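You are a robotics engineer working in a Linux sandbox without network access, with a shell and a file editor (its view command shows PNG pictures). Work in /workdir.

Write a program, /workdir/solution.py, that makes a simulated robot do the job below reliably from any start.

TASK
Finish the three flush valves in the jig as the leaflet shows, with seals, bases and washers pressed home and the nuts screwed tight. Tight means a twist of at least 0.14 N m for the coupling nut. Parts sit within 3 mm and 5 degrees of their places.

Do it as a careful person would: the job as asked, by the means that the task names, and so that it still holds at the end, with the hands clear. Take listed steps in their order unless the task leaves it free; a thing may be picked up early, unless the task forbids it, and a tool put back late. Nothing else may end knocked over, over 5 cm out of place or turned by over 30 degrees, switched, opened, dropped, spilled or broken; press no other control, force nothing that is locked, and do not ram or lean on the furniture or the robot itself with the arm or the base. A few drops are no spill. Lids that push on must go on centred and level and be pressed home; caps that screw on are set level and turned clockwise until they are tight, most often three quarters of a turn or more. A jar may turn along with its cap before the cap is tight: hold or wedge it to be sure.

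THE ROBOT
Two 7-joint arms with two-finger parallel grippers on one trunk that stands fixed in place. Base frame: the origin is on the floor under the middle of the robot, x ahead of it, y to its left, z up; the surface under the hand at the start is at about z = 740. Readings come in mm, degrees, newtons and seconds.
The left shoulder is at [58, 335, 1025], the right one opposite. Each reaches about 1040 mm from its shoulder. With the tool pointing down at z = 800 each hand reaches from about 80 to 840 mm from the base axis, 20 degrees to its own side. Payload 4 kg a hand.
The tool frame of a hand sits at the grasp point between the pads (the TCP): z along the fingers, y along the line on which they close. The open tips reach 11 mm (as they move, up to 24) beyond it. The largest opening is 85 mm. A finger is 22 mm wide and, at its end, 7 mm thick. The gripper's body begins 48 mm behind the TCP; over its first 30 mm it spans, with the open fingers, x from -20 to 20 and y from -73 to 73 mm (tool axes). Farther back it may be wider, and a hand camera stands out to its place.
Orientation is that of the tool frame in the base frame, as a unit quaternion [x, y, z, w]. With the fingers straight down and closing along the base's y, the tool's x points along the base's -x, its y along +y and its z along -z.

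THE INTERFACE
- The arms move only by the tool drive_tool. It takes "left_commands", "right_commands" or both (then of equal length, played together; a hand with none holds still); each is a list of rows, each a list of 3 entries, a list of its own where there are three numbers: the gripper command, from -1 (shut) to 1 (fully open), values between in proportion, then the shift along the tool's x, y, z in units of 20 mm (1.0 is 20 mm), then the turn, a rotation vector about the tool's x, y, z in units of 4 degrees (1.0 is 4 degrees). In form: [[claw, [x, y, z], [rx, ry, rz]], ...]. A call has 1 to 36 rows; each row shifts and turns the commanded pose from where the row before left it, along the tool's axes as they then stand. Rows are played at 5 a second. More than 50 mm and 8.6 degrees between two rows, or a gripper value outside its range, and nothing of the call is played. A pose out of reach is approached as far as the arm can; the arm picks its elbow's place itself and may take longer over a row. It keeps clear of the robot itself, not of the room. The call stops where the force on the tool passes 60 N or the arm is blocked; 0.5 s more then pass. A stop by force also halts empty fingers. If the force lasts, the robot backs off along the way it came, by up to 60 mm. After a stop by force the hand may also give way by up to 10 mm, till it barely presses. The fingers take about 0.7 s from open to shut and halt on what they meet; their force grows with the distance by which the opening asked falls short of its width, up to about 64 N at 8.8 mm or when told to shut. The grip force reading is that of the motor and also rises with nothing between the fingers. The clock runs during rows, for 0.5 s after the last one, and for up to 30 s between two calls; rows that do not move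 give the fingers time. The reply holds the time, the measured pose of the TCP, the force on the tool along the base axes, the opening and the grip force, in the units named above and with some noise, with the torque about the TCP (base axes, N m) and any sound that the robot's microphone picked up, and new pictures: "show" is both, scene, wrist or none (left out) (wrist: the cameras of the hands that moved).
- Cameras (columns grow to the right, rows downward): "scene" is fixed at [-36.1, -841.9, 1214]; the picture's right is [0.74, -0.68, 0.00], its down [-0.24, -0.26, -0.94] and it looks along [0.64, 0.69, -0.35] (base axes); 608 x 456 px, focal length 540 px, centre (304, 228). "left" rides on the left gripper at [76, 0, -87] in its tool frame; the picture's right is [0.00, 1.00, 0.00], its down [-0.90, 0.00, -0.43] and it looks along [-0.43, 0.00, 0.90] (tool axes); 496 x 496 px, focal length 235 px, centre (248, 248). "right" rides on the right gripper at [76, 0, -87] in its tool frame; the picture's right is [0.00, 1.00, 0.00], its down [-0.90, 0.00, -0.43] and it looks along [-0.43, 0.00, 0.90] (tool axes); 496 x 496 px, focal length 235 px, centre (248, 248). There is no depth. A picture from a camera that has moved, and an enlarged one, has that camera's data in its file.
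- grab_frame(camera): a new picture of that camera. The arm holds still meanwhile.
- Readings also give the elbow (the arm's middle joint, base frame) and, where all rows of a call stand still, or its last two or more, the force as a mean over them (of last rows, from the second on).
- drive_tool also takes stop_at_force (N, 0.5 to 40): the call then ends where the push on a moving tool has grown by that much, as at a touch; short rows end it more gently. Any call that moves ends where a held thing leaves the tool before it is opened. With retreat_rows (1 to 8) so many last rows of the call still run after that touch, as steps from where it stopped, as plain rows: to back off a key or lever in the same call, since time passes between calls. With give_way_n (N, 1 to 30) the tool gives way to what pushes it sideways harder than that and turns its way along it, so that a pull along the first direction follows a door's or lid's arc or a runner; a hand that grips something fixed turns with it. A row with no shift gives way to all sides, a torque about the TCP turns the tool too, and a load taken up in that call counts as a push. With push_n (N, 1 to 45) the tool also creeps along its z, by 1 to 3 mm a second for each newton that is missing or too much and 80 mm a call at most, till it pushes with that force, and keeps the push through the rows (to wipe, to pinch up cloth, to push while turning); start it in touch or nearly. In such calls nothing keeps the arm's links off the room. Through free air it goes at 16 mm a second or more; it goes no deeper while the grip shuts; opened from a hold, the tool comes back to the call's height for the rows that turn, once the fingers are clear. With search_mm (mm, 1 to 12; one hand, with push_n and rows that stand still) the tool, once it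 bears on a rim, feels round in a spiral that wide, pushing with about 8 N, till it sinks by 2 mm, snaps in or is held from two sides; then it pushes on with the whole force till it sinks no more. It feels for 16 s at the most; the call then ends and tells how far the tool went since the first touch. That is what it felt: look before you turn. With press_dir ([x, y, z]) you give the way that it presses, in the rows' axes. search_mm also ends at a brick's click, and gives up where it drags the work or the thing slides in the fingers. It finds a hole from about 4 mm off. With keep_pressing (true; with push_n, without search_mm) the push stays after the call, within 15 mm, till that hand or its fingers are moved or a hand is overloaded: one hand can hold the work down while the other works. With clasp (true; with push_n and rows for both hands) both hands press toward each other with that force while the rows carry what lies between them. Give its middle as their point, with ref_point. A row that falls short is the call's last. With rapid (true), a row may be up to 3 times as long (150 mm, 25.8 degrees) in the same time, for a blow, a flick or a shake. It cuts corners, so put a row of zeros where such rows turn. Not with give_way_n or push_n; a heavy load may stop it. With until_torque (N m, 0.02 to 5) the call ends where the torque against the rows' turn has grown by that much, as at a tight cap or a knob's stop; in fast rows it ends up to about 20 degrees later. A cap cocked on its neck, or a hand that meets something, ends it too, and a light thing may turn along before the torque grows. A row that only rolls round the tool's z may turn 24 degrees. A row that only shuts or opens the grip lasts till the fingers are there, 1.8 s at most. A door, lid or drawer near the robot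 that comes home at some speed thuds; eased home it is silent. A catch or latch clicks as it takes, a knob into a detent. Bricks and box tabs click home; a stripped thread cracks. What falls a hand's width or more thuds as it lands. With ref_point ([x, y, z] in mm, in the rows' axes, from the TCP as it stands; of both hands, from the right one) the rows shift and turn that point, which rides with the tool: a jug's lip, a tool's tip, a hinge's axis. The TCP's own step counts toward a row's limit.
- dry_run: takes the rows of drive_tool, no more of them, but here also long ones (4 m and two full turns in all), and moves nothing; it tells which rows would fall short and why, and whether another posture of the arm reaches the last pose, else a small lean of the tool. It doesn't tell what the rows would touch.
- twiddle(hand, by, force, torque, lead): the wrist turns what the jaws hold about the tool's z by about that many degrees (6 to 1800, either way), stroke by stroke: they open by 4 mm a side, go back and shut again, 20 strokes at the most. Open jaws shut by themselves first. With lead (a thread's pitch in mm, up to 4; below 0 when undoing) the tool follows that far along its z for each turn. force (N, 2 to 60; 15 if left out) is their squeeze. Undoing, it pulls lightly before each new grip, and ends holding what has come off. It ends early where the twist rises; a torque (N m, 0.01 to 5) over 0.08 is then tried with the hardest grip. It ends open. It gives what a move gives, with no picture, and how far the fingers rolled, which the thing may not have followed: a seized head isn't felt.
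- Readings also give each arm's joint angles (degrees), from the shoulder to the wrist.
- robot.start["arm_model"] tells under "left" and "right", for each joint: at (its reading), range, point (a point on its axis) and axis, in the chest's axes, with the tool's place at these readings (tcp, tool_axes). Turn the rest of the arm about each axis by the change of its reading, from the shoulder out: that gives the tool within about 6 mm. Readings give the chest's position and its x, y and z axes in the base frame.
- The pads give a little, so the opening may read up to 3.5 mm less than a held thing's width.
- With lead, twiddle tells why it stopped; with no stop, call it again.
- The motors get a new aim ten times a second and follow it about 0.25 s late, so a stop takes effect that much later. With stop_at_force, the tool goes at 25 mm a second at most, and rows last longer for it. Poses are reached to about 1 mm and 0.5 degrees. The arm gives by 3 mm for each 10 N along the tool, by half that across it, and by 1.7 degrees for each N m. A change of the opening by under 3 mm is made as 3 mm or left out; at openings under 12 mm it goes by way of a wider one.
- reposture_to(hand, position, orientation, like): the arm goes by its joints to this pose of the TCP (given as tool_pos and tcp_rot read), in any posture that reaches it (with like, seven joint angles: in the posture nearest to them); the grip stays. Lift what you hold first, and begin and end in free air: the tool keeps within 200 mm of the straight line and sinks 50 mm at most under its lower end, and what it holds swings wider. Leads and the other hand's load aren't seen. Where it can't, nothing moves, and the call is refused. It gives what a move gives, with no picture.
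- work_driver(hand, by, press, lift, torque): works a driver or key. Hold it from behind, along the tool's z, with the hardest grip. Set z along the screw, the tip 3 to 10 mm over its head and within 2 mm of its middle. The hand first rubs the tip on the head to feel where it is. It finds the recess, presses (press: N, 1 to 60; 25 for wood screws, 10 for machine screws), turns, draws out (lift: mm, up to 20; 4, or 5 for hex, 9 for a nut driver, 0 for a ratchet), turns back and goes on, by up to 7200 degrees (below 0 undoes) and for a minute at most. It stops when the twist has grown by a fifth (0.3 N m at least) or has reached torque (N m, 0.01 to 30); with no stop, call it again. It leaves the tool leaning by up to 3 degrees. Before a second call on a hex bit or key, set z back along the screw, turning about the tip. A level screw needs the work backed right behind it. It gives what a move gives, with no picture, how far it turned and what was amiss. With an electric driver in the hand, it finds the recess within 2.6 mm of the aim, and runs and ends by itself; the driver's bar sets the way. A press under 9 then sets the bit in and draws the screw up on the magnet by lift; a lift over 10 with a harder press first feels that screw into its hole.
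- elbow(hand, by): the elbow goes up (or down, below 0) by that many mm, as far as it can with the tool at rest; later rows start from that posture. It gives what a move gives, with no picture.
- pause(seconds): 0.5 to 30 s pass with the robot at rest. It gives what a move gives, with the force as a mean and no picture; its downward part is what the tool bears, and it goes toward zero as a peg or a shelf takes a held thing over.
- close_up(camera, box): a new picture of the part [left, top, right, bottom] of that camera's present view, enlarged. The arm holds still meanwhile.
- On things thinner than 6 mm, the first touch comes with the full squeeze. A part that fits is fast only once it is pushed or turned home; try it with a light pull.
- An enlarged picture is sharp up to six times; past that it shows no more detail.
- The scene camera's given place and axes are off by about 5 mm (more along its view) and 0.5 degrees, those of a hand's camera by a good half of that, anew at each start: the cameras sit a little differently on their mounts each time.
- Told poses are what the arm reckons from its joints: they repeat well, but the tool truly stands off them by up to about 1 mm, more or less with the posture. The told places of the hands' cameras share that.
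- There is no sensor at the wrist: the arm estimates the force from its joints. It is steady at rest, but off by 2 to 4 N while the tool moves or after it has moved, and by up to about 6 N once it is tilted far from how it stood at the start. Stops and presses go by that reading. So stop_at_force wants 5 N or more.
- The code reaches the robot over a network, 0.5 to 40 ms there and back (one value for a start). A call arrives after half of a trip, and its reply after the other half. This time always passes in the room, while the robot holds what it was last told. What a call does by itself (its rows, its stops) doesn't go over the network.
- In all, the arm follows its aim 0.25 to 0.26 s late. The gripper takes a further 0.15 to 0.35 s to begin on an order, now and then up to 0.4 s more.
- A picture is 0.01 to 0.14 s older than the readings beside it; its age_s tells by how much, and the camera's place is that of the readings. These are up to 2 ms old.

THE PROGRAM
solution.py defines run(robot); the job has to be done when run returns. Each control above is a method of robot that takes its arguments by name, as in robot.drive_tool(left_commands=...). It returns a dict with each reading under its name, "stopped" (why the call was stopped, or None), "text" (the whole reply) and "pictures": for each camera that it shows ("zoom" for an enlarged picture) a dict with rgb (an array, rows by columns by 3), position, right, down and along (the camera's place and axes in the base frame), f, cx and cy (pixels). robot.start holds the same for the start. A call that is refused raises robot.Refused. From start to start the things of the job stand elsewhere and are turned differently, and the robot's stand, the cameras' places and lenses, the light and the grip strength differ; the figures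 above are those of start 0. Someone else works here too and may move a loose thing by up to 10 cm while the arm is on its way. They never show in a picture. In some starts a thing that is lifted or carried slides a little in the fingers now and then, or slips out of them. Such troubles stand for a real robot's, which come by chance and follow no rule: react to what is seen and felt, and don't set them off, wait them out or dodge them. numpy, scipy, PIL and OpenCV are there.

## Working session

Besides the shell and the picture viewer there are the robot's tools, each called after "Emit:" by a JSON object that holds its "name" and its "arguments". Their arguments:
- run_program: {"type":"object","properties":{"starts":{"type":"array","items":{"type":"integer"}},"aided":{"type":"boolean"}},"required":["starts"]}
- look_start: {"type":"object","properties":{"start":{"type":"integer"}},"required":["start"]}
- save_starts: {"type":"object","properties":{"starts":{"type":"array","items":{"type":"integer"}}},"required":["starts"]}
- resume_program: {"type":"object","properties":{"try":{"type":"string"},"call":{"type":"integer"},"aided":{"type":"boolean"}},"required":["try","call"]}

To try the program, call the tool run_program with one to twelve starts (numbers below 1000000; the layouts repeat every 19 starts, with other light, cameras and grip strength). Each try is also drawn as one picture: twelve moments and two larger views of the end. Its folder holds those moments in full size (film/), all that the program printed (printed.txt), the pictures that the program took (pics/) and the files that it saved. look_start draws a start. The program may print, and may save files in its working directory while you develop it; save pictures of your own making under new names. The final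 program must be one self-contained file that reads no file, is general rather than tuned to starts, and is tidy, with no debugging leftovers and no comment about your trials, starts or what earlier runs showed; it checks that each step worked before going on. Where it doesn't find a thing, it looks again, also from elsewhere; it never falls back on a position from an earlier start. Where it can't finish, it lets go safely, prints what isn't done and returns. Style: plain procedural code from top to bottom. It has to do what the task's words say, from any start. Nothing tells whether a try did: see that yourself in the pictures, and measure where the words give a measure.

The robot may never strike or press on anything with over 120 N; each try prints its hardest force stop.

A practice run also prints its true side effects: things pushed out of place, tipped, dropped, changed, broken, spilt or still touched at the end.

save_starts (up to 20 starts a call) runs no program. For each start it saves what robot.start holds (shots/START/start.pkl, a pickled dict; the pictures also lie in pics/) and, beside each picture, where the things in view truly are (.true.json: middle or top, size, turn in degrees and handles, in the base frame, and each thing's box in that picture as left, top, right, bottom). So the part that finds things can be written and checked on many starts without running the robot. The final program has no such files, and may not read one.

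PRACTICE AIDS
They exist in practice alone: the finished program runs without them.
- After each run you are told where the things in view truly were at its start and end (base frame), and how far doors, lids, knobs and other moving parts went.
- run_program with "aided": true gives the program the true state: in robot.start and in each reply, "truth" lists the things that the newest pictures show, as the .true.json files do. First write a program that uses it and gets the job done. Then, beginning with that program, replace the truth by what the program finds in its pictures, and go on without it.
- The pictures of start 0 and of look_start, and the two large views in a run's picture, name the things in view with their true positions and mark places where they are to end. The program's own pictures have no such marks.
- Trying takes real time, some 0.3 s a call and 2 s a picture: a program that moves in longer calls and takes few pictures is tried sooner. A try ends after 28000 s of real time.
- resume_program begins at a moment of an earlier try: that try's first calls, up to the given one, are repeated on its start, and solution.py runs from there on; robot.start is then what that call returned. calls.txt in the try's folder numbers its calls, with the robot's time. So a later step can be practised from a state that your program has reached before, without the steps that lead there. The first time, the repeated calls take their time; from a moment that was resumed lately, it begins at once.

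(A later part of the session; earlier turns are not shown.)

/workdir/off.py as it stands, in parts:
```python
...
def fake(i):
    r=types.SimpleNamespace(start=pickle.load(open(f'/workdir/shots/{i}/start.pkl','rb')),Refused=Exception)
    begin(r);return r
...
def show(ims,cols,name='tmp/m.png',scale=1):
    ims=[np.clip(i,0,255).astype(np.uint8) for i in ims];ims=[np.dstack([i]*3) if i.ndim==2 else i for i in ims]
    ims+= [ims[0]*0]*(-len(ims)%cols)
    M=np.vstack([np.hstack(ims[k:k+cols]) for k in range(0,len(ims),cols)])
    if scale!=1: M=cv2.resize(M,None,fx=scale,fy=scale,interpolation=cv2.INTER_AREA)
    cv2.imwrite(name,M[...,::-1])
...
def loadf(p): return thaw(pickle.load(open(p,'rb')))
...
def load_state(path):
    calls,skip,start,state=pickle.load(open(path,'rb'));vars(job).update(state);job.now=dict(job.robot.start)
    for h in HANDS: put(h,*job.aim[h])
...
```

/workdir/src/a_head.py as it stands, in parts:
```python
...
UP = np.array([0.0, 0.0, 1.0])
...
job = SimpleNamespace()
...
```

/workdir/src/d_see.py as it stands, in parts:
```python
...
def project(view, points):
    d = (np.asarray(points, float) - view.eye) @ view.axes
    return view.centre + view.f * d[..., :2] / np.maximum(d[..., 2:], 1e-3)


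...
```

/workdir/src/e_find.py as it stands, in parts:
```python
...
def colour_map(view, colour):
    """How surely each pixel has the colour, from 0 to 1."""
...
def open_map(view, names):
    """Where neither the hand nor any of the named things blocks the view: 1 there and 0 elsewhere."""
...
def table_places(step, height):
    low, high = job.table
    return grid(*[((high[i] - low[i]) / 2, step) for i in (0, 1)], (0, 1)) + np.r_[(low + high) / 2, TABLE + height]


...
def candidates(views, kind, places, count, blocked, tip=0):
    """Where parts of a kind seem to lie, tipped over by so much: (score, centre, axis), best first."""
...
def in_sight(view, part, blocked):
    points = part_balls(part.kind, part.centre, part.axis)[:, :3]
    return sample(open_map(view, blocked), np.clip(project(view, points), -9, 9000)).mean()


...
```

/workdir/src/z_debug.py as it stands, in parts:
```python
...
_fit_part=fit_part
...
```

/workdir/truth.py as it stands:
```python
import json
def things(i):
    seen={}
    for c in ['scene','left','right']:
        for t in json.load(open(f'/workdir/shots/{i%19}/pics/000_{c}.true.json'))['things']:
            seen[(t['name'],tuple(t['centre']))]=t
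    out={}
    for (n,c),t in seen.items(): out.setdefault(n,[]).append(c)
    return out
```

```bash
cd /workdir && cat src/e_find.py
```

```text
# ---------------------------------------------------------------- finding things

def table_colour(view):
    """The blue and the brightness that the table has for this camera."""
    rgb = cv2.blur(view.rgb, (5, 5))[:280].reshape(-1, 3)
    blue = np.log((rgb[:, 2] + 8) / (rgb[:, 0] + 8))
    table = blue > np.percentile(blue, 90) - 0.2
    return np.median(blue[table]), np.median(rgb[table].mean(1))


def colour_map(view, colour):
    """How surely each pixel has the colour, from 0 to 1."""
    red, green, blue = np.log(cv2.GaussianBlur(view.rgb, (0, 0), 0.7) + 8).transpose(2, 0, 1)
    table_blue, table_light = job.table_colour[view.hand]
    blueness, light = (blue - red - table_blue) / 0.43 + 1, view.rgb.mean(2) / table_light
    ramps = {"table": [4 * blueness - 1.8, 5 * light - 1.5], "orange": [4 * (red - green) - 1.8],
             "white": [2.2 - 3.5 * abs(blueness), 2.5 * light - 2], "black": [4 - 5 * light, 2.5 - 2.5 * blueness]}
    return np.clip(ramps[colour], 0, 1).prod(0).astype(np.float32)


def corners(solid):
    middle, rot, half = solid
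    if len(half) == 3:
        return middle + ((grid((1, 1), (1, 1), (1, 1)) * half) @ rot.T)
    return middle + np.vstack([arc([0, 0, z], half[0], count=16)[0] for z in (-half[1], half[1])]) @ rot.T


def open_map(view, names):
    """Where neither the hand nor any of the named things blocks the view: 1 there and 0 elsewhere."""
    free = np.zeros(view.rgb.shape[:2], np.float32)
    free[2:-2, 2:-2] = 1
    if "walls" in names:
        pixels = np.dstack(np.meshgrid(*[np.arange(n) + 0.5 for n in free.shape[::-1]]))
        rays = np.dstack([(pixels - view.centre) / view.f, free * 0 + 1]) @ view.axes.T
        ground = view.eye[:2] + rays[..., :2] * (TABLE - view.eye[2]) / np.minimum(rays[..., 2:], -1e-3)
        free *= ((ground > job.table[0] - 25) & (ground < job.table[1])).all(2)
    pos, rot = view.tool
    for ball in hand_balls(view.opening):
        middle = pos + rot @ ball[:3]
        ring = arc(np.zeros(3), ball[3] + 3, count=12)[0] @ axes_about(middle - view.eye).T
        if ball[2] > -90:
            cv2.fillConvexPoly(free, np.clip(project(view, middle + ring), -9000, 9000).astype(np.int32), 0)
    for solid in [solid for name in names if name != "walls" for solid in job.solids.get(name, ())]:
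        points = corners(solid)
        points = points[(points - view.eye) @ view.axes[:, 2] > 20]
        if len(points) > 2:
            cv2.fillConvexPoly(free, cv2.convexHull(project(view, points).astype(np.int32)), 0)
    return free


def search(views, sign, places, rots, blocked, count, apart):
    """The best places for a thing that has a colour at some points and another at others.

    Returns up to count of (score, place, rotation), no two of them nearer than apart."""
    colour, inside, outside = sign
    maps = [np.dstack([free * colour_map(view, colour), free]) for view in views for free in [open_map(view, blocked)]]

    def share(points, unseen):
        sums = sum(sample(image, np.clip(project(view, points), -9, 9000)) for view, image in zip(views, maps))
        return ((sums[..., 0] + 0.05 * unseen) / (sums[..., 1] + 0.05)).mean(1)

    found = []
    for rot in rots:
        rough = share(places[:, None] + inside[::len(inside) // 7] @ rot.T, 0.3)
        likely = places[np.argsort(-rough)[:max(400, len(places) // 8)]]
        scores = share(likely[:, None] + inside @ rot.T, 0.3) - 0.8 * share(likely[:, None] + outside @ rot.T, 0.4)
        found += [(scores[i], likely[i], rot) for i in np.argsort(-scores)[:200]]
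    chosen = []
    for one in sorted(found, key=lambda one: -one[0]):
        if len(chosen) < count and all(np.linalg.norm(one[1] - place) > apart for _, place, _ in chosen):
            chosen.append(one)
    return chosen


def table_places(step, height):
    low, high = job.table
    return grid(*[((high[i] - low[i]) / 2, step) for i in (0, 1)], (0, 1)) + np.r_[(low + high) / 2, TABLE + height]


def find_table(views):
    """The table's extent, and the walls that stand along its far and left edges."""
    places = grid((600, 10), (1000, 10), (0, 1)) + [750, 0, TABLE]
    seen = np.max([sample(open_map(v, ()) * colour_map(v, "table"), np.clip(project(v, places), -9, 9000)) for v in views], 0)
    blue = places[seen > 0.6]
    if len(blue) < 3000:
        raise Trouble("the table is not in sight")
    spans = [[value for value, count in zip(*np.unique(blue[:, i], return_counts=True)) if count > 22] for i in (0, 1)]
    job.table = np.array([min(span) for span in spans]) - 5, np.array([max(span) for span in spans]) + 5
    far, left = job.table[1]
    job.solids["walls"] = [box(np.zeros(3), np.eye(3), (far, -2000, 0), (3000, 2000, 3000)),
                           box(np.zeros(3), np.eye(3), (-1000, left, 0), (3000, 2000, 3000))]


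def fit_flat(views, edges, place, rot, reaches):
    """Refines the place and the turn of something that stands on the table, given its edges."""
    def moved(x, points):
        return place + np.r_[x[:2], 0] + points @ (turn(UP, x[2]) @ rot).T

    models = []
    for view in views:
        points = moved(np.zeros(3), edges[0])
        seen = sample(open_map(view, ()), np.clip(project(view, points), -9, 9000)) > 0.9
        models.append((edges[0][seen], edges[1][seen]))
    views, models = zip(*[pair for pair in zip(views, models) if len(pair[1][0]) > 10])
    x, share = fit_edges(views, models, moved, np.array([15, 15, 5.0]), reaches)
    return place + np.r_[x[:2], 0], turn(UP, x[2]) @ rot, share


def fit_jig(views, place, rot, reaches):
    """The cups' places as these views show them, and the jig's axes."""
    middles = [np.array([0, k * CUP_PITCH, 0]) for k in (-1, 0, 1)]
    edges = [arc(m + CUP_TOP * UP, r, -130, 135, 40) for m in middles for r in (CUP_RADIUS, CUP_BORE)]
    edges += [line((-60.5, -158, 7.5), (-60.5, 158, 7.5), 24)]
    place, rot, share = fit_flat(views, joined(edges), place, rot, reaches)
    if share < 0.4:
        raise Trouble("the jig is not in sight")
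    return [place + rot @ m for m in middles], rot


def find_jig(views):
    inside = np.vstack([arc([0, k * CUP_PITCH, z], r, -115, 130, 8)[0] for k in (-1, 0, 1) for r, z in ((40, CUP_TOP), (34, 125))])
    outside = np.vstack([line((x, -130, z), (x, 130, z), 16)[0] for x, z in ((50, CUP_TOP), (-55, 10), (-60, CUP_TOP), (70, CUP_TOP))])
    (_, place, rot), = search(views, ("black", inside, outside), table_places(8, 0),
                              [turn(UP, yaw) for yaw in (0, -6, 6, -12, 12)], ("walls",), 1, 0)
    cups, rot = fit_jig(views, place, rot, (6, 4, 3, 2, 1.5))
    job.front = bearing(-rot[:, 0])
    job.stacks = [SimpleNamespace(name=f"{side} valve", cup={hand: cup for hand in HANDS}, parts=[],
                                  centre=cup + VALVE_HEIGHT * UP, axis=UP) for side, cup in zip(("right", "middle", "left"), cups)]
    job.solids["jig"] = [box(cups[1], rot, (-61, -158, 0), (75, 158, 11)), box(cups[1], rot, (43, -135, 0), (56, 135, CUP_TOP))]
    job.solids["cups"] = [rod(cup + CUP_FOOT * UP, cup + CUP_TOP * UP, CUP_RADIUS) for cup in cups]


def find_leaflet(views):
    """The leaflet stands on a foot and leans back by 30 degrees."""
    sheet = turn([0, 1, 0], 30)
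    inside = np.vstack([line((0, -200, z), (0, 200, z), 12)[0] for z in (10, 50, 140, 270)]) @ sheet.T
    outside = np.vstack([line((0, -210, -15), (0, 210, -15), 24)[0]] + [line((0, y, 0), (0, y, 150), 8)[0] for y in (-225, 225)])
    (score, place, rot), = search(views, ("white", inside, outside @ sheet.T), table_places(12, 5),
                                  [turn(UP, yaw) for yaw in range(-30, 31, 5)], ("walls", "jig", "cups"), 1, 0)
    points, tangents = joined([line((0, -210, 0), (0, 210, 0), 40)] + [line((0, y, 0), (0, y, 297), 24) for y in (-210, 210)])
    place, rot, share = fit_flat(views, (points @ sheet.T, tangents @ sheet.T), place, rot, (8, 6, 4, 2))
    if score < 0.25 or share < 0.3:
        raise Trouble("the leaflet is not in sight")
    job.solids["leaflet"] = [box(place, rot @ sheet, (-2, -213, 0), (30, 213, 302)), box(place, rot, (0, -213, -5), (185, 213, 10))]


def candidates(views, kind, places, count, blocked, tip=0):
    """Where parts of a kind seem to lie, tipped over by so much: (score, centre, axis), best first."""
    colour, *sides = LOOKS[kind]
    rot = turn([0, 1, 0], tip)
    inside, outside = (np.vstack([arc([0, 0, h], r, 7 * h, 7 * h + 360, 11)[0] for r, h in rings]) @ rot.T for rings in sides)
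    if tip % 180:
        outside = np.array([(h * rot[0, 2] + x, side * r, h * rot[2, 2]) for r, h in sides[1] for side in (-1, 1) for x in (-6, 6)])
    turns = [turn(UP, yaw) for yaw in range(0, 360 if tip % 180 else 1, 9)]
    found = search(views, (colour, inside, outside), places, turns, blocked, count, 50)
    return [(score, place, spin @ rot[:, 2]) for score, place, spin in found]


def fit_loop(view, centre, axis, toward, span):
    """The direction in which a valve's loop stands off its stem, looked for within span of toward."""
    def outline(degrees):
        out = unit(turn(axis, degrees) @ (toward - axis * (toward @ axis)))
        bars = [line(*[centre + r * out + h * axis for r, h in ends], 14) for ends in zip(LOOP, LOOP[1:])]
        return out, joined(bars)[0]

    light, free = cv2.GaussianBlur(view.rgb.mean(2), (0, 0), 1.0), open_map(view, ())
    rings = arc(np.zeros(3), 1, count=8)[0][:4] @ view.axes.T
    guesses = []
    for degrees in grid((span, 1.0))[:, 0]:
        out, points = outline(degrees)
        on, *beside = (sample(light, project(view, points[:, None] + side * 4.0 * rings)) for side in (0, 1, -1))
        ridge = np.clip(np.minimum(on - beside[0], on - beside[1]).max(1) / (on[:, 0] + 10), 0, 0.25)
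        guesses.append((4 * np.mean(ridge * sample(free, project(view, points))), out))
    best = max(merit for merit, _ in guesses)
    return unit(sum(out for merit, out in guesses if merit >= 0.9 * best)), best


# ---------------------------------------------------------------- keeping track of the parts

def note_solids():
    """Enters the loose parts and the valves in the jig as things to keep clear of."""
    job.solids = {name: solids for name, solids in job.solids.items() if name in ("walls", "jig", "cups", "leaflet", "bars")}
    for number, part in enumerate(job.loose):
        part.name = f"{part.kind} {number}"
        job.solids[part.name] = part_solids(part.kind, part.centre, part.axis)
    for stack in job.stacks:
        job.solids[stack.name] = [solid for kind in stack.parts for solid in part_solids(*placed(stack, kind))]


def placed(stack, kind):
    return kind, stack.centre + PART[kind].home * stack.axis, stack.axis


def missing(kind):
    """How many parts of a kind are neither in the jig nor in a hand."""
    return 3 - sum(kind in stack.parts for stack in job.stacks) - sum(bool(held) and held.kind == kind for held in job.held.values())


def in_sight(view, part, blocked):
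    points = part_balls(part.kind, part.centre, part.axis)[:, :3]
    return sample(open_map(view, blocked), np.clip(project(view, points), -9, 9000)).mean()


def take_stock(views, near=None):
    """Brings the list of loose parts up to date with these views, all over the table or round one place."""
    fixed = ["walls", "jig", "cups", "leaflet"] + [stack.name for stack in job.stacks]
    for kind in ("valve", "base", "nut", "seal", "washer"):
        spec, found = PART[kind], []
        known = [part for part in job.loose if part.kind == kind]
        blocked = fixed + [part.name for part in job.loose if part.kind != kind and part.kind in ("valve", "base") and kind != "valve"]
        places = table_places(8 if kind == "valve" else 4, spec.laid)
        places = places if near is None else places[np.linalg.norm(places - near, axis=1) < 260]
        for score, centre, axis in candidates(views, kind, places, 5, blocked, spec.tip) if missing(kind) else ():
            part = SimpleNamespace(kind=kind, centre=centre, axis=axis)
            view = max(views, key=lambda v: in_sight(v, part, blocked) - np.linalg.norm(v.eye - centre) / 1500)
            if score > 0.45 and len(found) < missing(kind) and in_sight(view, part, blocked) > 0.6:
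                part.centre, tilted, share = fit_part([view], kind, centre, axis, (6, 6, 0.1), 3 if spec.tip else 0.1)
                part.axis = turn(UP, bearing(tilted) - bearing(axis)) @ axis
                if share > spec.sure + 0.12 and all(np.linalg.norm(part.centre - one.centre) > 45 for one in found):
                    found.append(part)
        for part in known:
            unseen = max(in_sight(view, part, blocked) for view in views) < 0.95
            unseen |= near is not None and np.linalg.norm(part.centre - near) > 240
            if unseen and all(np.linalg.norm(part.centre - one.centre) > 45 for one in found):
                found.append(part)
        job.loose = [part for part in job.loose if part.kind != kind] + found[:missing(kind)]
        note_solids()
    washers = np.array([part.centre for part in job.loose if part.kind == "washer"])
    if len(washers) == 3:
        job.bars = turn(UP, bearing(np.linalg.svd(washers - washers.mean(0))[2][0]))
    job.solids["bars"] = [box(centre, job.bars, (-42, -19, -10), (42, 19, 0)) for centre in washers]


def viewpoint(hand, point, distances, headings, leans, skip=()):
    """The best pose from which the hand's camera has a free sight of a point. The first of each choice is preferred."""
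    sight = CAMERA_AXES @ unit([0, -0.15, 1])
    options = [(d, h, lean) for d in distances for h in headings for lean in leans]
    poses = [(point - aim(h, lean) @ (CAMERA_PLACE + d * sight), aim(h, lean)) for d, h, lean in options]
    merits = rate(hand, poses, outline_balls(hand), gap=30)
    merits -= abs(np.array(options) - options[0]) @ [0.03, 0.08, 0.15]
    rays = np.array([point - np.linspace(45, d, 16)[:, None] * (aim(h, lean) @ sight) for d, h, lean in options])
    for name, solids in {**job.solids, "arm": arm_solids(other(hand))}.items():
        for solid in () if name in skip else solids:
            merits -= np.clip(15 - distance(solid, rays.reshape(-1, 3)).reshape(len(rays), -1).min(1), 0, 30)
    if merits.max() < -95:
        raise Trouble(f"the {hand} hand finds no place to look from")
    return poses[merits.argmax()]


def around(middle, reach, step):
    """Values about a middle one, which comes first."""
    return sorted(middle + grid((reach, step))[:, 0], key=lambda value: abs(value - middle))


def park(hand):
    side = 1 if hand == "left" else -1
    travel(hand, np.array([430, 440 * side, 1100]), aim(0, 18))


def survey(views, round_):
    """Looks over the whole table with both hands, from other places in each round."""
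    aside = np.array([30, -70, -15]) * (round_ % 3 - 3 * (round_ % 3 == 2))
    for hand, pos, rot in (("left", (430, 440, 1100), aim(0, 18)), ("right", (430, -440, 1100), aim(0, 18)),
                           ("left", (590, 130, 1140), aim(-20, 25)), ("right", (660, -200, 1140), aim(15, 25))):
        if not job.held[hand]:
            travel(hand, pos + aside, rot)
            rest()
            views.append(snap(hand))
            if pos[1] == 130:
                park(hand)
    return views
```

```bash
cd /workdir && sed -n 1,300p src/f_steps.py
```

```text
# ---------------------------------------------------------------- picking up and putting back

def holding(hand):
    held = job.held[hand]
    return bool(held) and abs(width(hand) - PART[held.kind].size) < 4.5


def check_hold(hand):
    if not holding(hand):
        raise Trouble(f"the {job.held[hand].kind} is no longer in the {hand} hand")


def held_place(hand):
    """The held part's kind, centre and axis in the room."""
    held, (pos, rot) = job.held[hand], pose(hand)
    return held.kind, pos + rot @ held.centre, rot @ held.axis


def put_pose(hand, rot, centre, axis):
    """The pose near the given tool axes that puts the held part at a centre and along an axis."""
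    held = job.held[hand]
    rot = swing(rot @ held.axis, axis) @ rot
    return centre - rot @ held.centre, rot


def measure_hold(hand):
    """Looks how the part sits in the fingers."""
    check_hold(hand)
    held, (pos, rot) = job.held[hand], pose(hand)
    kind, centre, axis = held_place(hand)
    view = zoom(hand, centre + PART[kind].at * axis, PART[kind].frame)
    shape, heights = ("hanging valve", (0, 100)) if kind == "valve" else (kind, (-1000, 1000))
    fits, squash = [], max(1 - width(hand) / 63.8, 0) if kind == "washer" else 0
    for slack, tip in ((7, 10), (14, 24)):
        fits.append(fit_part([view], shape, centre, axis, (slack, 1, slack), 2, (), heights, rot, tip, squash))
        if fits[-1][2] > PART[kind].sure + 0.15:
            break
    centre, axis, share = fits[-1] if fits[-1][2] > fits[0][2] + 0.08 else fits[0]
    if share < PART[kind].sure:
        raise Trouble(f"the {kind} cannot be made out in the {hand} hand")
    held.centre, held.axis = rot.T @ (centre - pos), rot.T @ axis


def grasp_pose(part, rot):
    spec = PART[part.kind]
    return part.centre + spec.at * part.axis - rot @ spec.pads, rot


def plan_grasp(hand, part, leans):
    """The best tool axes for taking a part, and their merit. leans maps each lean to its own merit."""
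    headings = [bearing(part.axis)] if part.kind == "valve" else range(-170, 190, 10)
    if part.kind == "washer":
        headings = [wrap(bearing(job.bars[:, 0]) + side + off) for side in (0, 180) for off in (0, -8, 8, -16, 16)]
    options = [(heading, lean) for heading in headings for lean in leans]
    poses = [grasp_pose(part, aim(*option)) for option in options]
    balls = hand_balls(PART[part.kind].open)
    merits = rate_all(hand, [[(pos + up * UP, rot) for up in (0, 40, 80, 120)] for pos, rot in poses], balls, ("table", part.name))
    merits += [leans[lean] - 0.03 * abs(wrap(heading - 20)) for heading, lean in options]
    return merits.max(), poses[merits.argmax()][1]


def choose_part(hand, kind, leans, near):
    """The loose part of a kind that is best to take, and the tool axes for it."""
    for look in range(3):
        plans = [(*plan_grasp(hand, part, leans), part) for part in job.loose if part.kind == kind]
        plans = [plan for plan in plans if plan[0] > -90]
        if plans:
            _, rot, part = max(plans, key=lambda plan: plan[0] - 0.15 * np.linalg.norm(plan[2].centre - near))
            return part, rot
        if look < 2:
            take_stock(survey([], look))
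    raise Trouble(f"no {kind} can be found within reach")


def fetch(hand, kind, leans, near):
    """Finds a part, looks at it afresh from above and from close by, and picks it up."""
    spec = PART[kind]
    part, rot = choose_part(hand, kind, leans, near)
    heading, lean = bearing(np.cross(UP, rot[:, 1])), np.degrees(np.arcsin(rot[2, 0]))
    middle = part.centre - 30 * part.axis * (kind == "valve")
    travel(hand, *viewpoint(hand, middle, (330, 280, 380), around(heading, 60, 20), around(lean + 5, 20, 10), [part.name]), spec.open)
    rest()
    take_stock([snap(hand)], part.centre)
    part, rot = choose_part(hand, kind, leans, part.centre)
    hover = (80 if kind == "valve" else 45) * UP
    travel(hand, grasp_pose(part, rot)[0] + hover, rot)
    rest()
    view = zoom(hand, part.centre + spec.at / 2 * part.axis, spec.frame + 8)
    centre, axis, share = fit_part([view], kind, part.centre, part.axis, (7, 7, 1), 2 if spec.tip else 0.2)
    if share < spec.sure:
        raise Trouble(f"the {kind} is not where it was seen")
    spin = turn(UP, wrap(bearing(axis) - bearing(part.axis))) if spec.tip else np.eye(3)
    part.centre, part.axis, rot = centre, spin @ part.axis, spin @ rot
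    pos, _ = grasp_pose(part, rot)
    settle(hand, pos + 0.7 * hover, rot)
    if slide(hand, pos, rot, 5, stop_at_force=9) and np.linalg.norm(pose(hand)[0] - pos) > 3:
        shift(hand, hover)
        raise Trouble(f"the fingers met something on their way to the {kind}")
    grip(hand, spec.shut)
    pos, rot = pose(hand)
    job.held[hand] = SimpleNamespace(kind=kind, centre=rot.T @ (part.centre - pos), axis=rot.T @ part.axis, origin=part, rot=rot)
    job.loose = [one for one in job.loose if one is not part]
    note_solids()
    check_hold(hand)
    glide(hand, pos + 16 * UP, step=6)
    glide(hand, pos + 110 * UP)
    check_hold(hand)


def put_back(hand):
    """Sets the held part down where it was taken."""
    held = job.held[hand]
    part = held.origin
    pos, rot = put_pose(hand, held.rot, part.centre, part.axis)
    travel(hand, pos + 90 * UP, rot)
    settle(hand, pos + 25 * UP, rot)
    slide(hand, pos - UP, rot, 4, stop_at_force=6)
    let_go(hand)
    job.loose.append(part)
    note_solids()
    shift(hand, 90 * UP)


def let_go(hand):
    grip(hand, PART[job.held[hand].kind].open)
    job.held[hand] = None


# ---------------------------------------------------------------- the valves

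def face_loop(hand, stack):
    """Brings a camera to the front of the valve's loop."""
    loop = stack.cup[hand] + 25 * UP + 25 * level(job.front)
    headings = around(job.front + 180, 30, 7.5)
    travel(hand, *viewpoint(hand, loop, (230, 270, 190), headings, (55, 50, 45, 60, 40), ["jig", "cups", stack.name]))
    rest()


def measure_loop(hand, stack, toward):
    """By how many degrees the valve's loop is turned away from the jig's front."""
    foot = stack.centre - 145 * stack.axis
    view = zoom(hand, foot + 15 * level(job.front + toward), 62)
    frame = np.column_stack([view.axes[:, 0], np.cross(UP, view.axes[:, 0]), UP])
    centre, axis, _ = fit_part([view], "valve", stack.centre, stack.axis, (4, 0.5, 1), 0.1, heights=(-160, -105), frame=frame)
    out, merit = fit_loop(view, centre, axis, level(job.front + toward), 45)
    if merit < 0.2:
        raise Trouble(f"the loop of the {stack.name} cannot be made out")
    return wrap(bearing(out) - job.front)


def seat_valve(stack):
    """Takes a valve with the left hand and lowers it into its cup, the loop through the slot."""
    hand, cup = "left", stack.cup["left"]
    if not job.held[hand]:
        fetch(hand, "valve", {-11.5: 0, -8: -3}, cup)
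    upright = [put_pose(hand, aim(job.front + side, 75), cup, UP) for side in (80, 85, 90)]
    merits = rate_all(hand, [[(pos + z * UP, rot) for z in (VALVE_HEIGHT, 365)] for pos, rot in upright], hand_balls(85), gap=8)
    pos, rot = upright[np.argmax(merits - [0, 1, 2])]
    travel(hand, pos + 375 * UP, rot)
    rest(1)
    measure_hold(hand)
    settle(hand, *put_pose(hand, rot, cup + 360 * UP, UP))
    slide(hand, *put_pose(hand, rot, cup + (VALVE_HEIGHT - 14) * UP, UP), 6, stop_at_force=10)
    if holding(hand) and held_place(hand)[1][2] > TABLE + VALVE_HEIGHT + 12:
        shift(hand, (TABLE + 375 - held_place(hand)[1][2]) * UP)
        raise Trouble("the valve does not go down into its cup")
    let_go(hand)
    stack.parts.append("valve")
    note_solids()


def check_valve(stack):
    """Looks that the valve stands in its cup, and turns it till its loop points to the front."""
    hand, cup = "left", stack.cup["left"]
    home = cup + VALVE_HEIGHT * UP
    centre, axis, share = fit_part([zoom(hand, home + 40 * UP, 75)], "valve", home, UP, (4, 4, 4), 1.5, heights=(0, 100))
    if share < PART["valve"].sure or np.linalg.norm(centre - home) > 5:
        raise Trouble(f"the {stack.name} is not seated in its cup")
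    face_loop("right", stack)
    off = measure_loop("right", stack, 20)
    for _ in range(4):
        if abs(off) < 2:
            return
        sweep = np.clip(off, -35, 35)
        revolve(hand, cup, UP, wrap(job.front + 90 + max(sweep, 0) - attitude(hand)[0]))
        grip(hand, 64)
        revolve(hand, cup, UP, -sweep)
        grip(hand, 85)
        off = measure_loop("right", stack, off - sweep)
    raise Trouble(f"the loop of the {stack.name} does not turn to the front")


def fit_valve(stack):
    if "valve" not in stack.parts:
        seat_valve(stack)
    check_valve(stack)
    shift("left", -60 * pose("left")[1][:, 2] + 15 * UP)


# ---------------------------------------------------------------- seals, bases, washers and nuts

def cup_leans(stack, kind):
    """The merit of each lean of the right hand for work on this valve."""
    spec, leans = PART[kind], {}
    point = stack.cup["right"] + (VALVE_HEIGHT + spec.home + spec.at) * UP
    for lean in (25, 30, 35, 40, 20, 15, 10):
        poses = [(point + (60 if kind != "nut" else 10) * UP - aim(h, lean) @ spec.pads, aim(h, lean)) for h in range(-30, 110, 10)]
        merits = np.sort([min(posture("right", *p)[0] - 20, 0) for p in poses])[-8 if kind == "nut" else -3]
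        if merits > -14:
            leans[lean] = merits - 0.4 * abs(lean - 25)
    return leans


def measure_stack(stack, view, covers=()):
    """Updates how the valve stands from the picture of its top part."""
    kind = "base" if "base" in stack.parts else "valve"
    low, top = (25, 83) if kind == "base" else (40, 59)
    for slack, height in ((8, 55), (4, 55), (2, top)):
        above = [placed(stack, one) for one in stack.parts[stack.parts.index(kind) + 1:]]
        centre, axis, share = fit_part([view], *placed(stack, kind), (slack, slack, 1), 0.7, [*covers, *above], (low, 100))
        if share < 0.35 or (height == top and share < PART[kind].sure):
            raise Trouble(f"the top of the {stack.name} cannot be made out")
        note_top(stack, centre + height * axis, PART[kind].home + height)


def note_top(stack, point, height):
    """Updates how the valve stands from a point on its axis, so high over its middle."""
    stack.axis = unit(point - stack.cup["right"] - SEAT_HEIGHT * UP)
    stack.centre = point - height * stack.axis
    note_solids()


def line_up(stack, kind, headings):
    """Measures the held part and the valve with one camera, and brings the part over the valve. Returns the tool axes."""
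    hand, above = "right", {"seal": 28, "base": 50, "washer": 72, "nut": 36}[kind]
    back = 70 if kind == "base" else 60

    def stations(heading):
        _, centre, axis = placed(stack, kind)
        lean = angle(job.held[hand].axis, [0, 0, -1])
        pos, rot = put_pose(hand, aim(heading, lean), centre, axis)
        return (pos + above * axis - back * level(heading), rot), (pos + above * axis, rot), (pos, rot)

    groups = [stations(heading) for heading in headings]
    merits = rate_all(hand, groups, outline_balls(hand), [stack.name]) - 0.05 * abs(np.array(headings) - headings[0])
    if merits.max() < -90:
        raise Trouble(f"the {kind} cannot be brought to the {stack.name} as it is held")
    heading = headings[merits.argmax()]
    travel(hand, *stations(heading)[0])
    rest()
    measure_hold(hand)
    top = stack.centre + (115 if "base" in stack.parts else 65) * stack.axis
    measure_stack(stack, zoom(hand, top, 52), [held_place(hand)])
    glide(hand, *stations(heading)[1])
    return stations(heading)[2][1]


def lower(stack, kind, rot, start, touch):
    """Lowers the held part from start until it bears, which has to be no higher than touch over its home."""
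    hand = "right"
    _, centre, axis = placed(stack, kind)
    settle(hand, *put_pose(hand, rot, centre + start * axis, axis))
    rest()
    free = force(hand)[2]
    slide(hand, *put_pose(hand, rot, centre - 6 * axis, axis), 3, stop_at_force=7)
    check_hold(hand)
    if (held_place(hand)[1] - centre) @ axis > touch:
        slide(hand, *put_pose(hand, rot, centre + (start + 10) * axis, axis), 8)
        raise Trouble(f"the {kind} does not go onto the {stack.name}")
    return free


def press(hand, axis, free, most):
    """Pushes down harder and harder until something snaps in, then takes the load off. Returns whether it snapped."""
    snapped = heard("snap")
    for newtons in (15, 21, 27, 33, 39, 45):
        if not snapped and newtons <= most:
            job.aim[hand] = pose(hand)
            drive(hand, [job.aim[hand]] * 6, push_n=newtons, press_dir=(-job.aim[hand][1].T @ axis).tolist())
            snapped = heard("snap")
    for _ in range(5):
        job.aim[hand], excess = pose(hand), force(hand)[2] - free
        if excess > 2.5:
            shift(hand, axis * excess / 2)
    return snapped


def press_with_tips(stack, kind):
    """Presses a part that lies loose on the valve home with the two finger tips."""
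    hand = "right"
    opening, height = {"seal": (24, 3), "base": (34, 83), "washer": (50, 6)}[kind]
    _, centre, axis = placed(stack, kind)
    face, corner, rot = centre + height * axis, np.array([-10, 0, tip_reach(opening)]), pose(hand)[1]
    glide(hand, face + 18 * axis - rot @ corner, rot, 10)
    grip(hand, opening)
    settle(hand, face + 9 * axis - rot @ corner, rot)
    free = force(hand)[2]
    slide(hand, face - 7 * axis - rot @ corner, rot, 3, stop_at_force=8)
```

```bash
cd /workdir && sed -n 300,580p src/f_steps.py
```

```text
    slide(hand, face - 7 * axis - rot @ corner, rot, 3, stop_at_force=8)
    snapped = press(hand, axis, free, 45)
    shift(hand, 6 * axis)
    grip(hand, PART[kind].open)
    return snapped


def look_at_top(stack, kind):
    """Raises the hand and measures a part on the valve: how far it is off its place along the axis and across it."""
    hand, spec = "right", PART[kind]
    _, home, axis = placed(stack, kind)
    rot = pose(hand)[1]
    glide(hand, home + (spec.at + (75 if kind == "washer" else 45)) * axis - rot @ spec.pads, rot)
    rest()
    covers = [placed(stack, "base")] if kind == "washer" else [placed(stack, "valve")] if kind == "seal" else []
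    centre, tilted, share = fit_part([zoom(hand, home + spec.at * axis, spec.frame)], kind, home, axis, (4, 4, 4), 1.5, covers)
    return share > spec.sure and np.linalg.norm(centre - home) < 5 and angle(tilted, axis) < 5


def fit_push(stack, kind):
    """Fetches a seal, base or washer, sets it on the valve and presses it home."""
    hand = "right"
    if kind not in stack.parts:
        if not job.held[hand]:
            fetch(hand, kind, cup_leans(stack, kind), stack.centre)
        rot = line_up(stack, kind, around(25, 60, 10))
        start, touch, most = {"seal": (9, 5, 33), "base": (22, 5, 45), "washer": (52, 14, 0)}[kind]
        free = lower(stack, kind, rot, start, touch)
        stack.snapped = press(hand, stack.axis, free, most)
        let_go(hand)
        stack.parts.append(kind)
        note_solids()
    if not stack.snapped:
        stack.snapped = press_with_tips(stack, kind)
    if not look_at_top(stack, kind):
        raise Trouble(f"the {kind} is not seen in its place on the {stack.name}")
    if not stack.snapped:
        raise Trouble(f"the {kind} did not snap home on the {stack.name}")


def hold_body(stack):
    """Takes the left valve round its body, from the free side."""
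    hand = "left"
    pos = stack.centre + stack.cup[hand] - stack.cup["right"] + 22 * stack.axis
    rots = [swing(UP, stack.axis) @ aim(job.front + side, lean) for lean in (85, 80, 90) for side in (90, 80, 100)]
    groups = [[(pos - back * rot[:, 2], rot) for back in (95, 45, 0)] for rot in rots]
    merits = rate_all(hand, groups, hand_balls(85), [stack.name], 8) - 0.1 * np.arange(len(groups))
    if merits.max() < -90:
        raise Trouble(f"the {stack.name} is out of the left hand's reach")
    away, near, at = groups[merits.argmax()]
    travel(hand, *away, 85)
    glide(hand, *near, 15)
    job.hold = 85, [near, away]
    slide(hand, *at, 6, stop_at_force=9)
    if abs(grip(hand, PART["valve"].shut) - PART["valve"].size) > 3:
        raise Trouble(f"the fingers missed the {stack.name}")
    return 0


def hold_loop(stack):
    """Takes the valve's loop between the left fingers. Returns by how much that turns the loop."""
    hand = "left"
    foot = stack.cup[hand] + 25 * UP + (stack.axis * [1, 1, 0]) * (25 - SEAT_HEIGHT)
    options = [(off, lean) for off in (0, 8, 16, 24, 32) for lean in (57, 53, 61, 49)]
    groups = []
    for off, lean in options:
        rot, out = aim(job.front + 180 + off, lean), level(job.front + off)
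        pos = foot + 26 * out - rot[:, 2] * tip_reach(4)
        groups.append([(pos + 25 * out - 45 * rot[:, 2], rot), (pos + 25 * out, rot), (pos, rot)])
    merits = rate_all(hand, groups, hand_balls(50), [stack.name], 4) - [0.3 * off + 0.3 * abs(lean - 57) for off, lean in options]
    if merits.max() < -90:
        raise Trouble(f"the loop of the {stack.name} is out of reach")
    (off, _), (away, near, at) = options[merits.argmax()], groups[merits.argmax()]
    travel(hand, *away, 45 + off / 2)
    glide(hand, *near, 12)
    job.hold = 45, [near, away]
    slide(hand, *at, 6, stop_at_force=9)
    if not 2.5 < grip(hand, 0) < 8:
        raise Trouble(f"the fingers missed the loop of the {stack.name}")
    return off


def release_valve():
    if job.hold:
        grip("left", job.hold[0])
        for pos, rot in job.hold[1]:
            slide("left", pos, rot, 12)
        job.hold = None


def twist(hand, centre):
    """The torque on the hand about the vertical through a point, in N m."""
    return job.now[hand + "_torque"][2] + np.cross((pose(hand)[0] - centre) / 1000, force(hand))[2]


def nut_pose(stack, heading, lean, height=0.0):
    """The pose in which the right hand grips the valve's nut, when that is so high over its home."""
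    _, centre, axis = placed(stack, "nut")
    return grasp_pose(SimpleNamespace(kind="nut", centre=centre + height * axis, axis=axis), swing(UP, axis) @ aim(heading, lean))


def stroke(stack, heading, lean, height, **options):
    """Turns the right hand about the nut to a heading, and ends at the given height."""
    start, begin = attitude("right")[0], job.aim["right"]
    count = max(1, int(np.ceil(abs(heading - start) / options.pop("step", 8))))
    first = nut_pose(stack, start, lean, height)
    poses = [(nut_pose(stack, start + t * (heading - start), lean, height), 1 - t) for t in np.arange(1, count + 1) / count]
    return drive("right", [(pos + left * (begin[0] - first[0]), rot) for (pos, rot), left in poses], **options)


def stroke_headings(stack, lean):
    """The widest run of headings through which the right hand can turn the nut: (first, last)."""
    headings = np.arange(-60, 130, 5)
    merits = rate("right", [nut_pose(stack, heading, lean, 5) for heading in headings], hand_balls(68), [stack.name], 8)
    runs = [(5 * (j - i) + 4 * merits[i:j + 1].min() - 0.05 * abs(headings[i] + headings[j] - 50), headings[j], headings[i])
            for i in range(len(headings)) for j in range(i + 4, min(i + 21, len(headings)))]
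    return max(runs)[1:]


def screw_nut(stack, lean, height):
    """Turns the gripped nut clockwise, stroke by stroke, until it is tight twice running."""
    hand, centre = "right", placed(stack, "nut")[1]
    first, last = stroke_headings(stack, lean)
    turned, firm = 0.0, 0
    while turned < 1700:
        start = attitude(hand)[0]
        end = start - 25 if firm else min(last, start - 5)
        if stroke(stack, end, lean, max(height - NUT_PITCH * (start - end) / 360, 0) - 1, step=6, until_torque=0.7):
            revolve(hand, centre, stack.axis, -4, step=2)
        swept, loaded = max(start - attitude(hand)[0], 5), twist(hand, centre)
        grip(hand, 68)
        turned, height = turned + swept, max(height - NUT_PITCH * swept / 360, 0)
        firm = firm + 1 if loaded - twist(hand, centre) > 0.19 and height < 2.5 else 0
        note("stroke", turned, loaded - twist(hand, centre), height, pose(hand)[0], width("left"))
        if firm == 2:
            return
        stroke(stack, min(first, last + 40) if firm else first, lean, height)
        if abs(grip(hand, 0) - PART["nut"].size) > 4:
            raise Trouble(f"the nut on the {stack.name} is not between the fingers")
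    raise Trouble(f"the nut on the {stack.name} does not get tight")


def look_at_nut(stack, height, slack):
    """Measures the nut on the valve with the right camera. Returns how high it sits over its home."""
    spec = PART["nut"]
    _, home, axis = placed(stack, "nut")
    rest()
    view = zoom("right", home + (height + 15) * axis, spec.frame)
    centre, _, share = fit_part([view], "nut", home + height * axis, axis, (5, 5, slack), 0.3)
    if share < spec.sure:
        raise Trouble(f"the nut is not seen on the {stack.name}")
    height = (centre - home) @ axis
    note_top(stack, centre, spec.home + height)
    return height


def straighten(stack, lean, off):
    """Turns and shifts the finished valve by its nut until it stands upright with its loop to the front."""
    hand, spec = "right", PART["nut"]
    for tries in range(5):
        if abs(look_at_nut(stack, 0, 2)) > 3.5:
            raise Trouble(f"the nut is not seen screwed down on the {stack.name}")
        off = measure_loop("left", stack, off)
        centre = placed(stack, "nut")[1]
        miss = (stack.cup[hand] - centre) * [1, 1, 0]
        note("straighten", miss, off)
        if np.linalg.norm(miss) < 1.4 + 0.3 * tries and abs(off) < 2 + 0.4 * tries:
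            return
        heading = (sum(stroke_headings(stack, lean)) + off) / 2
        stroke(stack, heading, lean, 0)
        settle(hand, *nut_pose(stack, heading, lean))
        grip(hand, spec.size - 3)
        note_top(stack, centre + miss, spec.home)
        stroke(stack, heading - off, lean, 0, step=4)
        settle(hand, *nut_pose(stack, heading - off, lean))
        grip(hand, spec.open)
        off = 0
    raise Trouble(f"the {stack.name} does not stand straight")


def fit_nut(stack):
    """Fetches a nut and screws it on while the left hand keeps the valve from turning."""
    hand, spec = "right", PART["nut"]
    if "nut" not in stack.parts and not job.held[hand]:
        fetch(hand, "nut", cup_leans(stack, "nut"), job.stacks[1].cup[hand] + 100 * level(job.front))
    park(hand)
    off = hold_body(stack) if stack is job.stacks[-1] else hold_loop(stack)
    if "nut" not in stack.parts:
        lower(stack, "nut", line_up(stack, "nut", around(45, 60, 10)), 16, 8.5)
        lean, height = attitude(hand)[1], NUT_TRAVEL
        job.held[hand] = None
        stack.parts.append("nut")
        note_solids()
    else:
        leans = cup_leans(stack, "nut")
        lean = max(leans, key=leans.get)
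        heading = sum(stroke_headings(stack, lean)) / 2
        travel(hand, *nut_pose(stack, heading, lean, 50), spec.open)
        height = np.clip(look_at_nut(stack, 3, 4), 0, NUT_TRAVEL)
        glide(hand, *nut_pose(stack, heading, lean, height), 8)
        grip(hand, 0)
    screw_nut(stack, lean, height)
    grip(hand, spec.open)
    release_valve()
    face_loop("left", stack)
    straighten(stack, lean, off)
    shift(hand, 60 * UP)
    park("left")


# ---------------------------------------------------------------- the job

def recover():
    """Frees both hands after a step went wrong."""
    release_valve()
    for hand in HANDS:
        job.aim[hand] = pose(hand)
        if job.held[hand] and not holding(hand):
            let_go(hand)
            shift(hand, 40 * UP)


def measure_cups():
    """Lets the right hand see the cups from close by, for each arm reckons places a little differently."""
    middle = job.stacks[1].cup["right"]
    travel("right", *viewpoint("right", middle + CUP_TOP * UP, (190, 230), around(20, 30, 15), (25, 35), ["jig", "cups"]))
    rest()
    cups, _ = fit_jig([snap("right")], middle, turn(UP, job.front + 180), (8, 5, 3, 2, 1.5))
    for stack, cup in zip(job.stacks, cups):
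        stack.cup["right"] = cup


def prepare(robot):
    job.robot, job.now = robot, robot.start
    job.arm, job.aim = {hand: read_arm(hand) for hand in HANDS}, {hand: pose(hand) for hand in HANDS}
    job.opening, job.held = {hand: width(hand) for hand in HANDS}, {hand: None for hand in HANDS}
    job.mount, job.table_colour, job.loose, job.stacks, job.bars, job.hold = {}, {}, [], [], np.eye(3), None
    job.solids = {"unknown": [box(TABLE * UP, np.eye(3), (200, -800, 0), (1200, 800, 160)),
                              box(TABLE * UP, np.eye(3), (720, -800, 0), (1200, 800, 280))]}
    views = []
    for hand in HANDS:
        calibrate(hand, robot.start["pictures"][hand])
        views.append(view_of(hand, robot.start["pictures"][hand]))
        job.table_colour[hand] = table_colour(views[-1])
    survey(views, 0)
    find_table(views)
    find_jig(views)
    find_leaflet(views)
    take_stock(views)
    measure_cups()
    park("right")


def attempt(step, *arguments):
    for tries in range(5):
        try:
            return step(*arguments)
        except Trouble as why:
            print(f"Trouble: {why}")
            recover()
    raise Trouble("giving up")


def run(robot):
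    prepare(robot)
    for stack in job.stacks:
        attempt(fit_valve, stack)
    park("left")
    for kind in ("seal", "base", "washer"):
        for stack in job.stacks[::-1]:
            attempt(fit_push, stack, kind)
    for stack in job.stacks:
        attempt(fit_nut, stack)
    for hand in HANDS[::-1]:
        park(hand)
```

```bash
cd /workdir && for r in 035_start9 035_start0 035_start6 035_start14; do echo == $r; grep -n "TROUBLE\|=====" runs/$r/log.txt | sed -e 's/^[0-9]*://' | cut -c1-120 | grep -B1 TROUBLE | grep -v '^--' | head -30; done
```

```text
== 035_start9
[30|74] ===== fit_valve right valve real 76
[52|119] TROUBLE the valve does not go down into its cup
[77|159] ===== fit_valve middle valve real 154
[98|205] TROUBLE the valve does not go down into its cup
[114|231] ===== fit_valve left valve real 225
[135|274] TROUBLE the valve does not go down into its cup
[359|610] ===== fit_push left valve washer real 631
[387|657] TROUBLE the washer does not go onto the left valve
[453|755] ===== fit_push right valve washer real 768
[479|799] TROUBLE the washer does not go onto the right valve
[619|1054] ===== fit_nut middle valve real 1142
[722|1255] TROUBLE the nut is not seen on the middle valve
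[722|1255] ===== fit_nut middle valve real 1481
[737|1286] TROUBLE the nut is not seen on the middle valve
[740|1290] ===== fit_nut middle valve real 1514
[754|1316] TROUBLE the nut is not seen on the middle valve
[757|1320] ===== fit_nut middle valve real 1545
[771|1346] TROUBLE the nut is not seen on the middle valve
[774|1350] ===== fit_nut middle valve real 1573
[788|1376] TROUBLE the nut is not seen on the middle valve
== 035_start0
[101|196] ===== fit_valve left valve real 197
[121|238] TROUBLE the valve does not go down into its cup
[121|238] ===== fit_valve left valve real 237
[128|254] TROUBLE the valve does not go down into its cup
[128|254] ===== fit_valve left valve real 255
[135|268] TROUBLE the valve does not go down into its cup
[135|268] ===== fit_valve left valve real 270
[143|294] TROUBLE the valve does not go down into its cup
[413|679] ===== fit_push middle valve washer real 706
[439|722] TROUBLE the washer does not go onto the middle valve
== 035_start6
[193|352] ===== fit_push right valve seal real 357
[232|426] TROUBLE no seal can be found within reach
[232|426] ===== fit_push right valve seal real 413
[271|502] TROUBLE no seal can be found within reach
[271|502] ===== fit_push right valve seal real 470
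[310|581] TROUBLE no seal can be found within reach
[310|581] ===== fit_push right valve seal real 529
[372|717] TROUBLE no seal can be found within reach
[372|717] ===== fit_push right valve seal real 634
[411|798] TROUBLE no seal can be found within reach
== 035_start14
[29|76] ===== fit_valve right valve real 81
[52|124] TROUBLE the valve does not go down into its cup
[52|124] ===== fit_valve right valve real 127
[59|139] TROUBLE the valve does not go down into its cup
[59|139] ===== fit_valve right valve real 143
[66|154] TROUBLE the valve does not go down into its cup
[66|154] ===== fit_valve right valve real 160
[72|167] TROUBLE the valve does not go down into its cup
[72|167] ===== fit_valve right valve real 177
[78|181] TROUBLE the valve does not go down into its cup
```

```bash
cd /workdir && grep "stock\|  plan" runs/035_start6/log.txt | cut -c1-260 | tail -22; python3 -c "
from truth import *
for t in things(6): print(t)" 2>&1 | cut -c1-160 | head -30
```

```text
[131|261]   plan seal 7 -3 hd -70
[135|268] stock b(582,-224) b(718,91) b(551,-365) n(441,118) n(600,-104) n(448,-438) s(350,-101) s(351,-209) s(351,-318) w(440,-101) w(440,-209) w(440,-317)
[135|268]   plan seal 6 -2 hd -40
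[135|268]   plan seal 7 -3 hd -70
[135|268]   plan seal 8 -3 hd 120
[163|306]   plan seal 6 -3 hd -70
[163|306]   plan seal 7 -3 hd 120
[167|316] stock b(550,-364) b(587,-227) b(718,91) n(447,-437) n(441,118) n(600,-104) s(351,-209) w(440,-209) w(440,-317) w(440,-102)
[167|316]   plan seal 6 -3 hd -70
[214|389] stock b(587,-227) b(551,-364) b(718,92) n(448,-437) n(600,-104) n(440,118) w(441,-318) w(441,-211) w(441,-103)
[232|426] stock b(718,91) b(588,-227) b(550,-365) n(447,-437) n(599,-106) n(440,118) w(441,-319) w(441,-211) w(441,-103)
[253|466] stock b(588,-227) b(718,92) b(551,-365) n(448,-437) n(600,-104) n(440,118) w(441,-318) w(441,-211) w(441,-103)
[271|502] stock b(718,91) b(551,-364) b(588,-227) n(448,-437) n(599,-105) n(439,118) w(441,-319) w(441,-211) w(441,-103)
[292|543] stock b(718,92) b(588,-227) b(551,-364) n(448,-437) n(600,-104) n(440,118) w(441,-318) w(441,-211) w(441,-103)
[310|581] stock b(551,-365) b(718,91) b(588,-227) n(448,-437) n(599,-106) n(439,118) w(441,-319) w(441,-211) w(441,-103)
[331|623] stock b(718,92) b(587,-228) b(551,-365) n(448,-438) n(600,-104) n(439,118) s(349,-319) w(441,-319) w(441,-211) w(442,-103)
[331|623]   plan seal 6 -3 hd 110
[334|641] stock b(587,-227) b(551,-363) b(718,92) n(448,-437) n(600,-104) n(439,118) w(441,-318) w(441,-210) w(441,-103)
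[354|679] stock b(718,91) b(588,-227) b(550,-365) n(448,-437) n(600,-104) n(440,118) w(441,-319) w(441,-211) w(441,-103)
[372|717] stock b(718,91) b(551,-365) b(588,-227) n(448,-437) n(599,-106) n(440,118) w(441,-319) w(441,-211) w(441,-104)
[393|760] stock b(587,-227) b(718,92) b(551,-365) n(448,-437) n(601,-104) n(439,118) w(441,-319) w(442,-211) w(442,-103)
[411|798] stock b(551,-365) b(718,91) b(588,-227) n(448,-437) n(599,-106) n(439,118) w(441,-319) w(441,-211) w(441,-103)
unsealed flush valve
orange seal
valve base
rubber washer
coupling nut
seal board
```

```bash
cd /workdir && ls runs/035_start6 | grep "^v" | tr '\n' ' '; cat > t1.py <<'E'
exec(open('off.py').read()); fake(6)
load_state('runs/035_start6/state_193.pkl')
ims=[]
for n in (167,214):
    vs=loadf(f'runs/035_start6/v{n}.pkl')
    for v in vs:
        ims.append(v.rgb)
        c,a,s=_fit_part([v],'seal',np.array([350,-318,759.]),UP,(6,6,.1),.1)
        part=SimpleNamespace(kind='seal',centre=np.array([350,-318,759.]),axis=UP)
        print(n,v.hand,v.eye,c,'%.2f'%s,project(v,c),'sight %.2f'%in_sight(v,part,['walls','jig','cups','leaflet']))
    print([(round(float(s),2),c) for s,c,a in candidates(vs,'seal',table_places(4,19),5,['walls','jig','cups','leaflet'])])
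show(ims,3,scale=0.8)
print(job.table)
E
python3 t1.py
```

```text
v102.pkl v135.pkl v167.pkl v214.pkl v22.pkl v232.pkl v253.pkl v271.pkl v292.pkl v310.pkl v33.pkl v331.pkl v334.pkl v354.pkl v372.pkl v393.pkl v411.pkl v72.pkl 167 right [ 327.1 -137.2 1081.8] [ 350.4 -317.9  759. ] 0.95 [276.1 140.5] sight 1.00
[(0.81, array([ 352., -207.,  759.])), (0.42, array([ 344., -315.,  759.])), (0.12, array([592., -11., 759.])), (0.06, array([ 712., -115.,  759.])), (0.06, array([ 708., -443.,  759.]))]
214 left [ 476.5  440.1 1209.1] [ 350. -318.  759.] 0.00 [627.6 282.2] sight 0.00
214 right [ 476.1 -437.9 1207.8] [ 350.2 -316.8  759. ] 0.98 [185.7 280.9] sight 0.70
214 left [ 621.7  119.2 1253.8] [ 349.1 -319.7  759. ] 0.92 [482.5 295.5] sight 0.90
214 right [ 691.2 -189.6 1252. ] [ 350. -318.  759.] 0.00 [264.5 416.6] sight 0.00
[(0.41, array([ 352., -315.,  759.])), (0.32, array([464., 349., 759.])), (0.17, array([284., 261., 759.])), (0.14, array([512., 269., 759.])), (0.14, array([728., 261., 759.]))]
(array([ 265., -575.]), array([1015.,  825.]))
```

View /workdir/tmp/m.png

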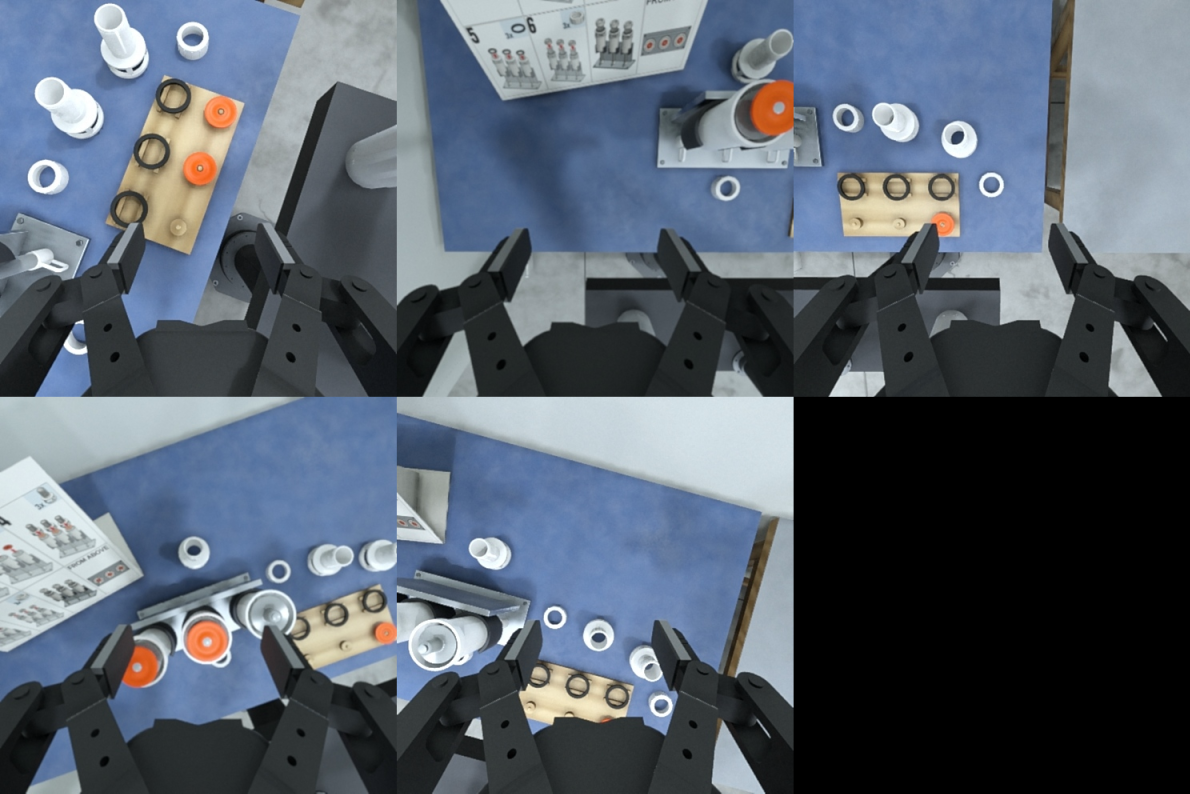

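```bash
cd /workdir && cat > t1.py <<'E'
exec(open('off.py').read()); fake(6)
load_state('runs/035_start6/state_193.pkl')
v=loadf(f'runs/035_start6/v167.pkl')[0]
m=colour_map(v,'orange');f=open_map(v,['walls','jig','cups','leaflet'])
show([v.rgb,m*255,f*255],3,scale=0.8)
print(v.rgb[140,266:290:3], table_places(4,19).min(0))
E
python3 t1.py
```

```text
[[253. 130.  62.]
 [251. 125.  54.]
 [180. 100.  53.]
 [218. 186. 151.]
 [206. 157. 119.]
 [251. 155. 109.]
 [244. 141.  92.]
 [255. 146.  86.]] [ 268. -575.  759.]
```

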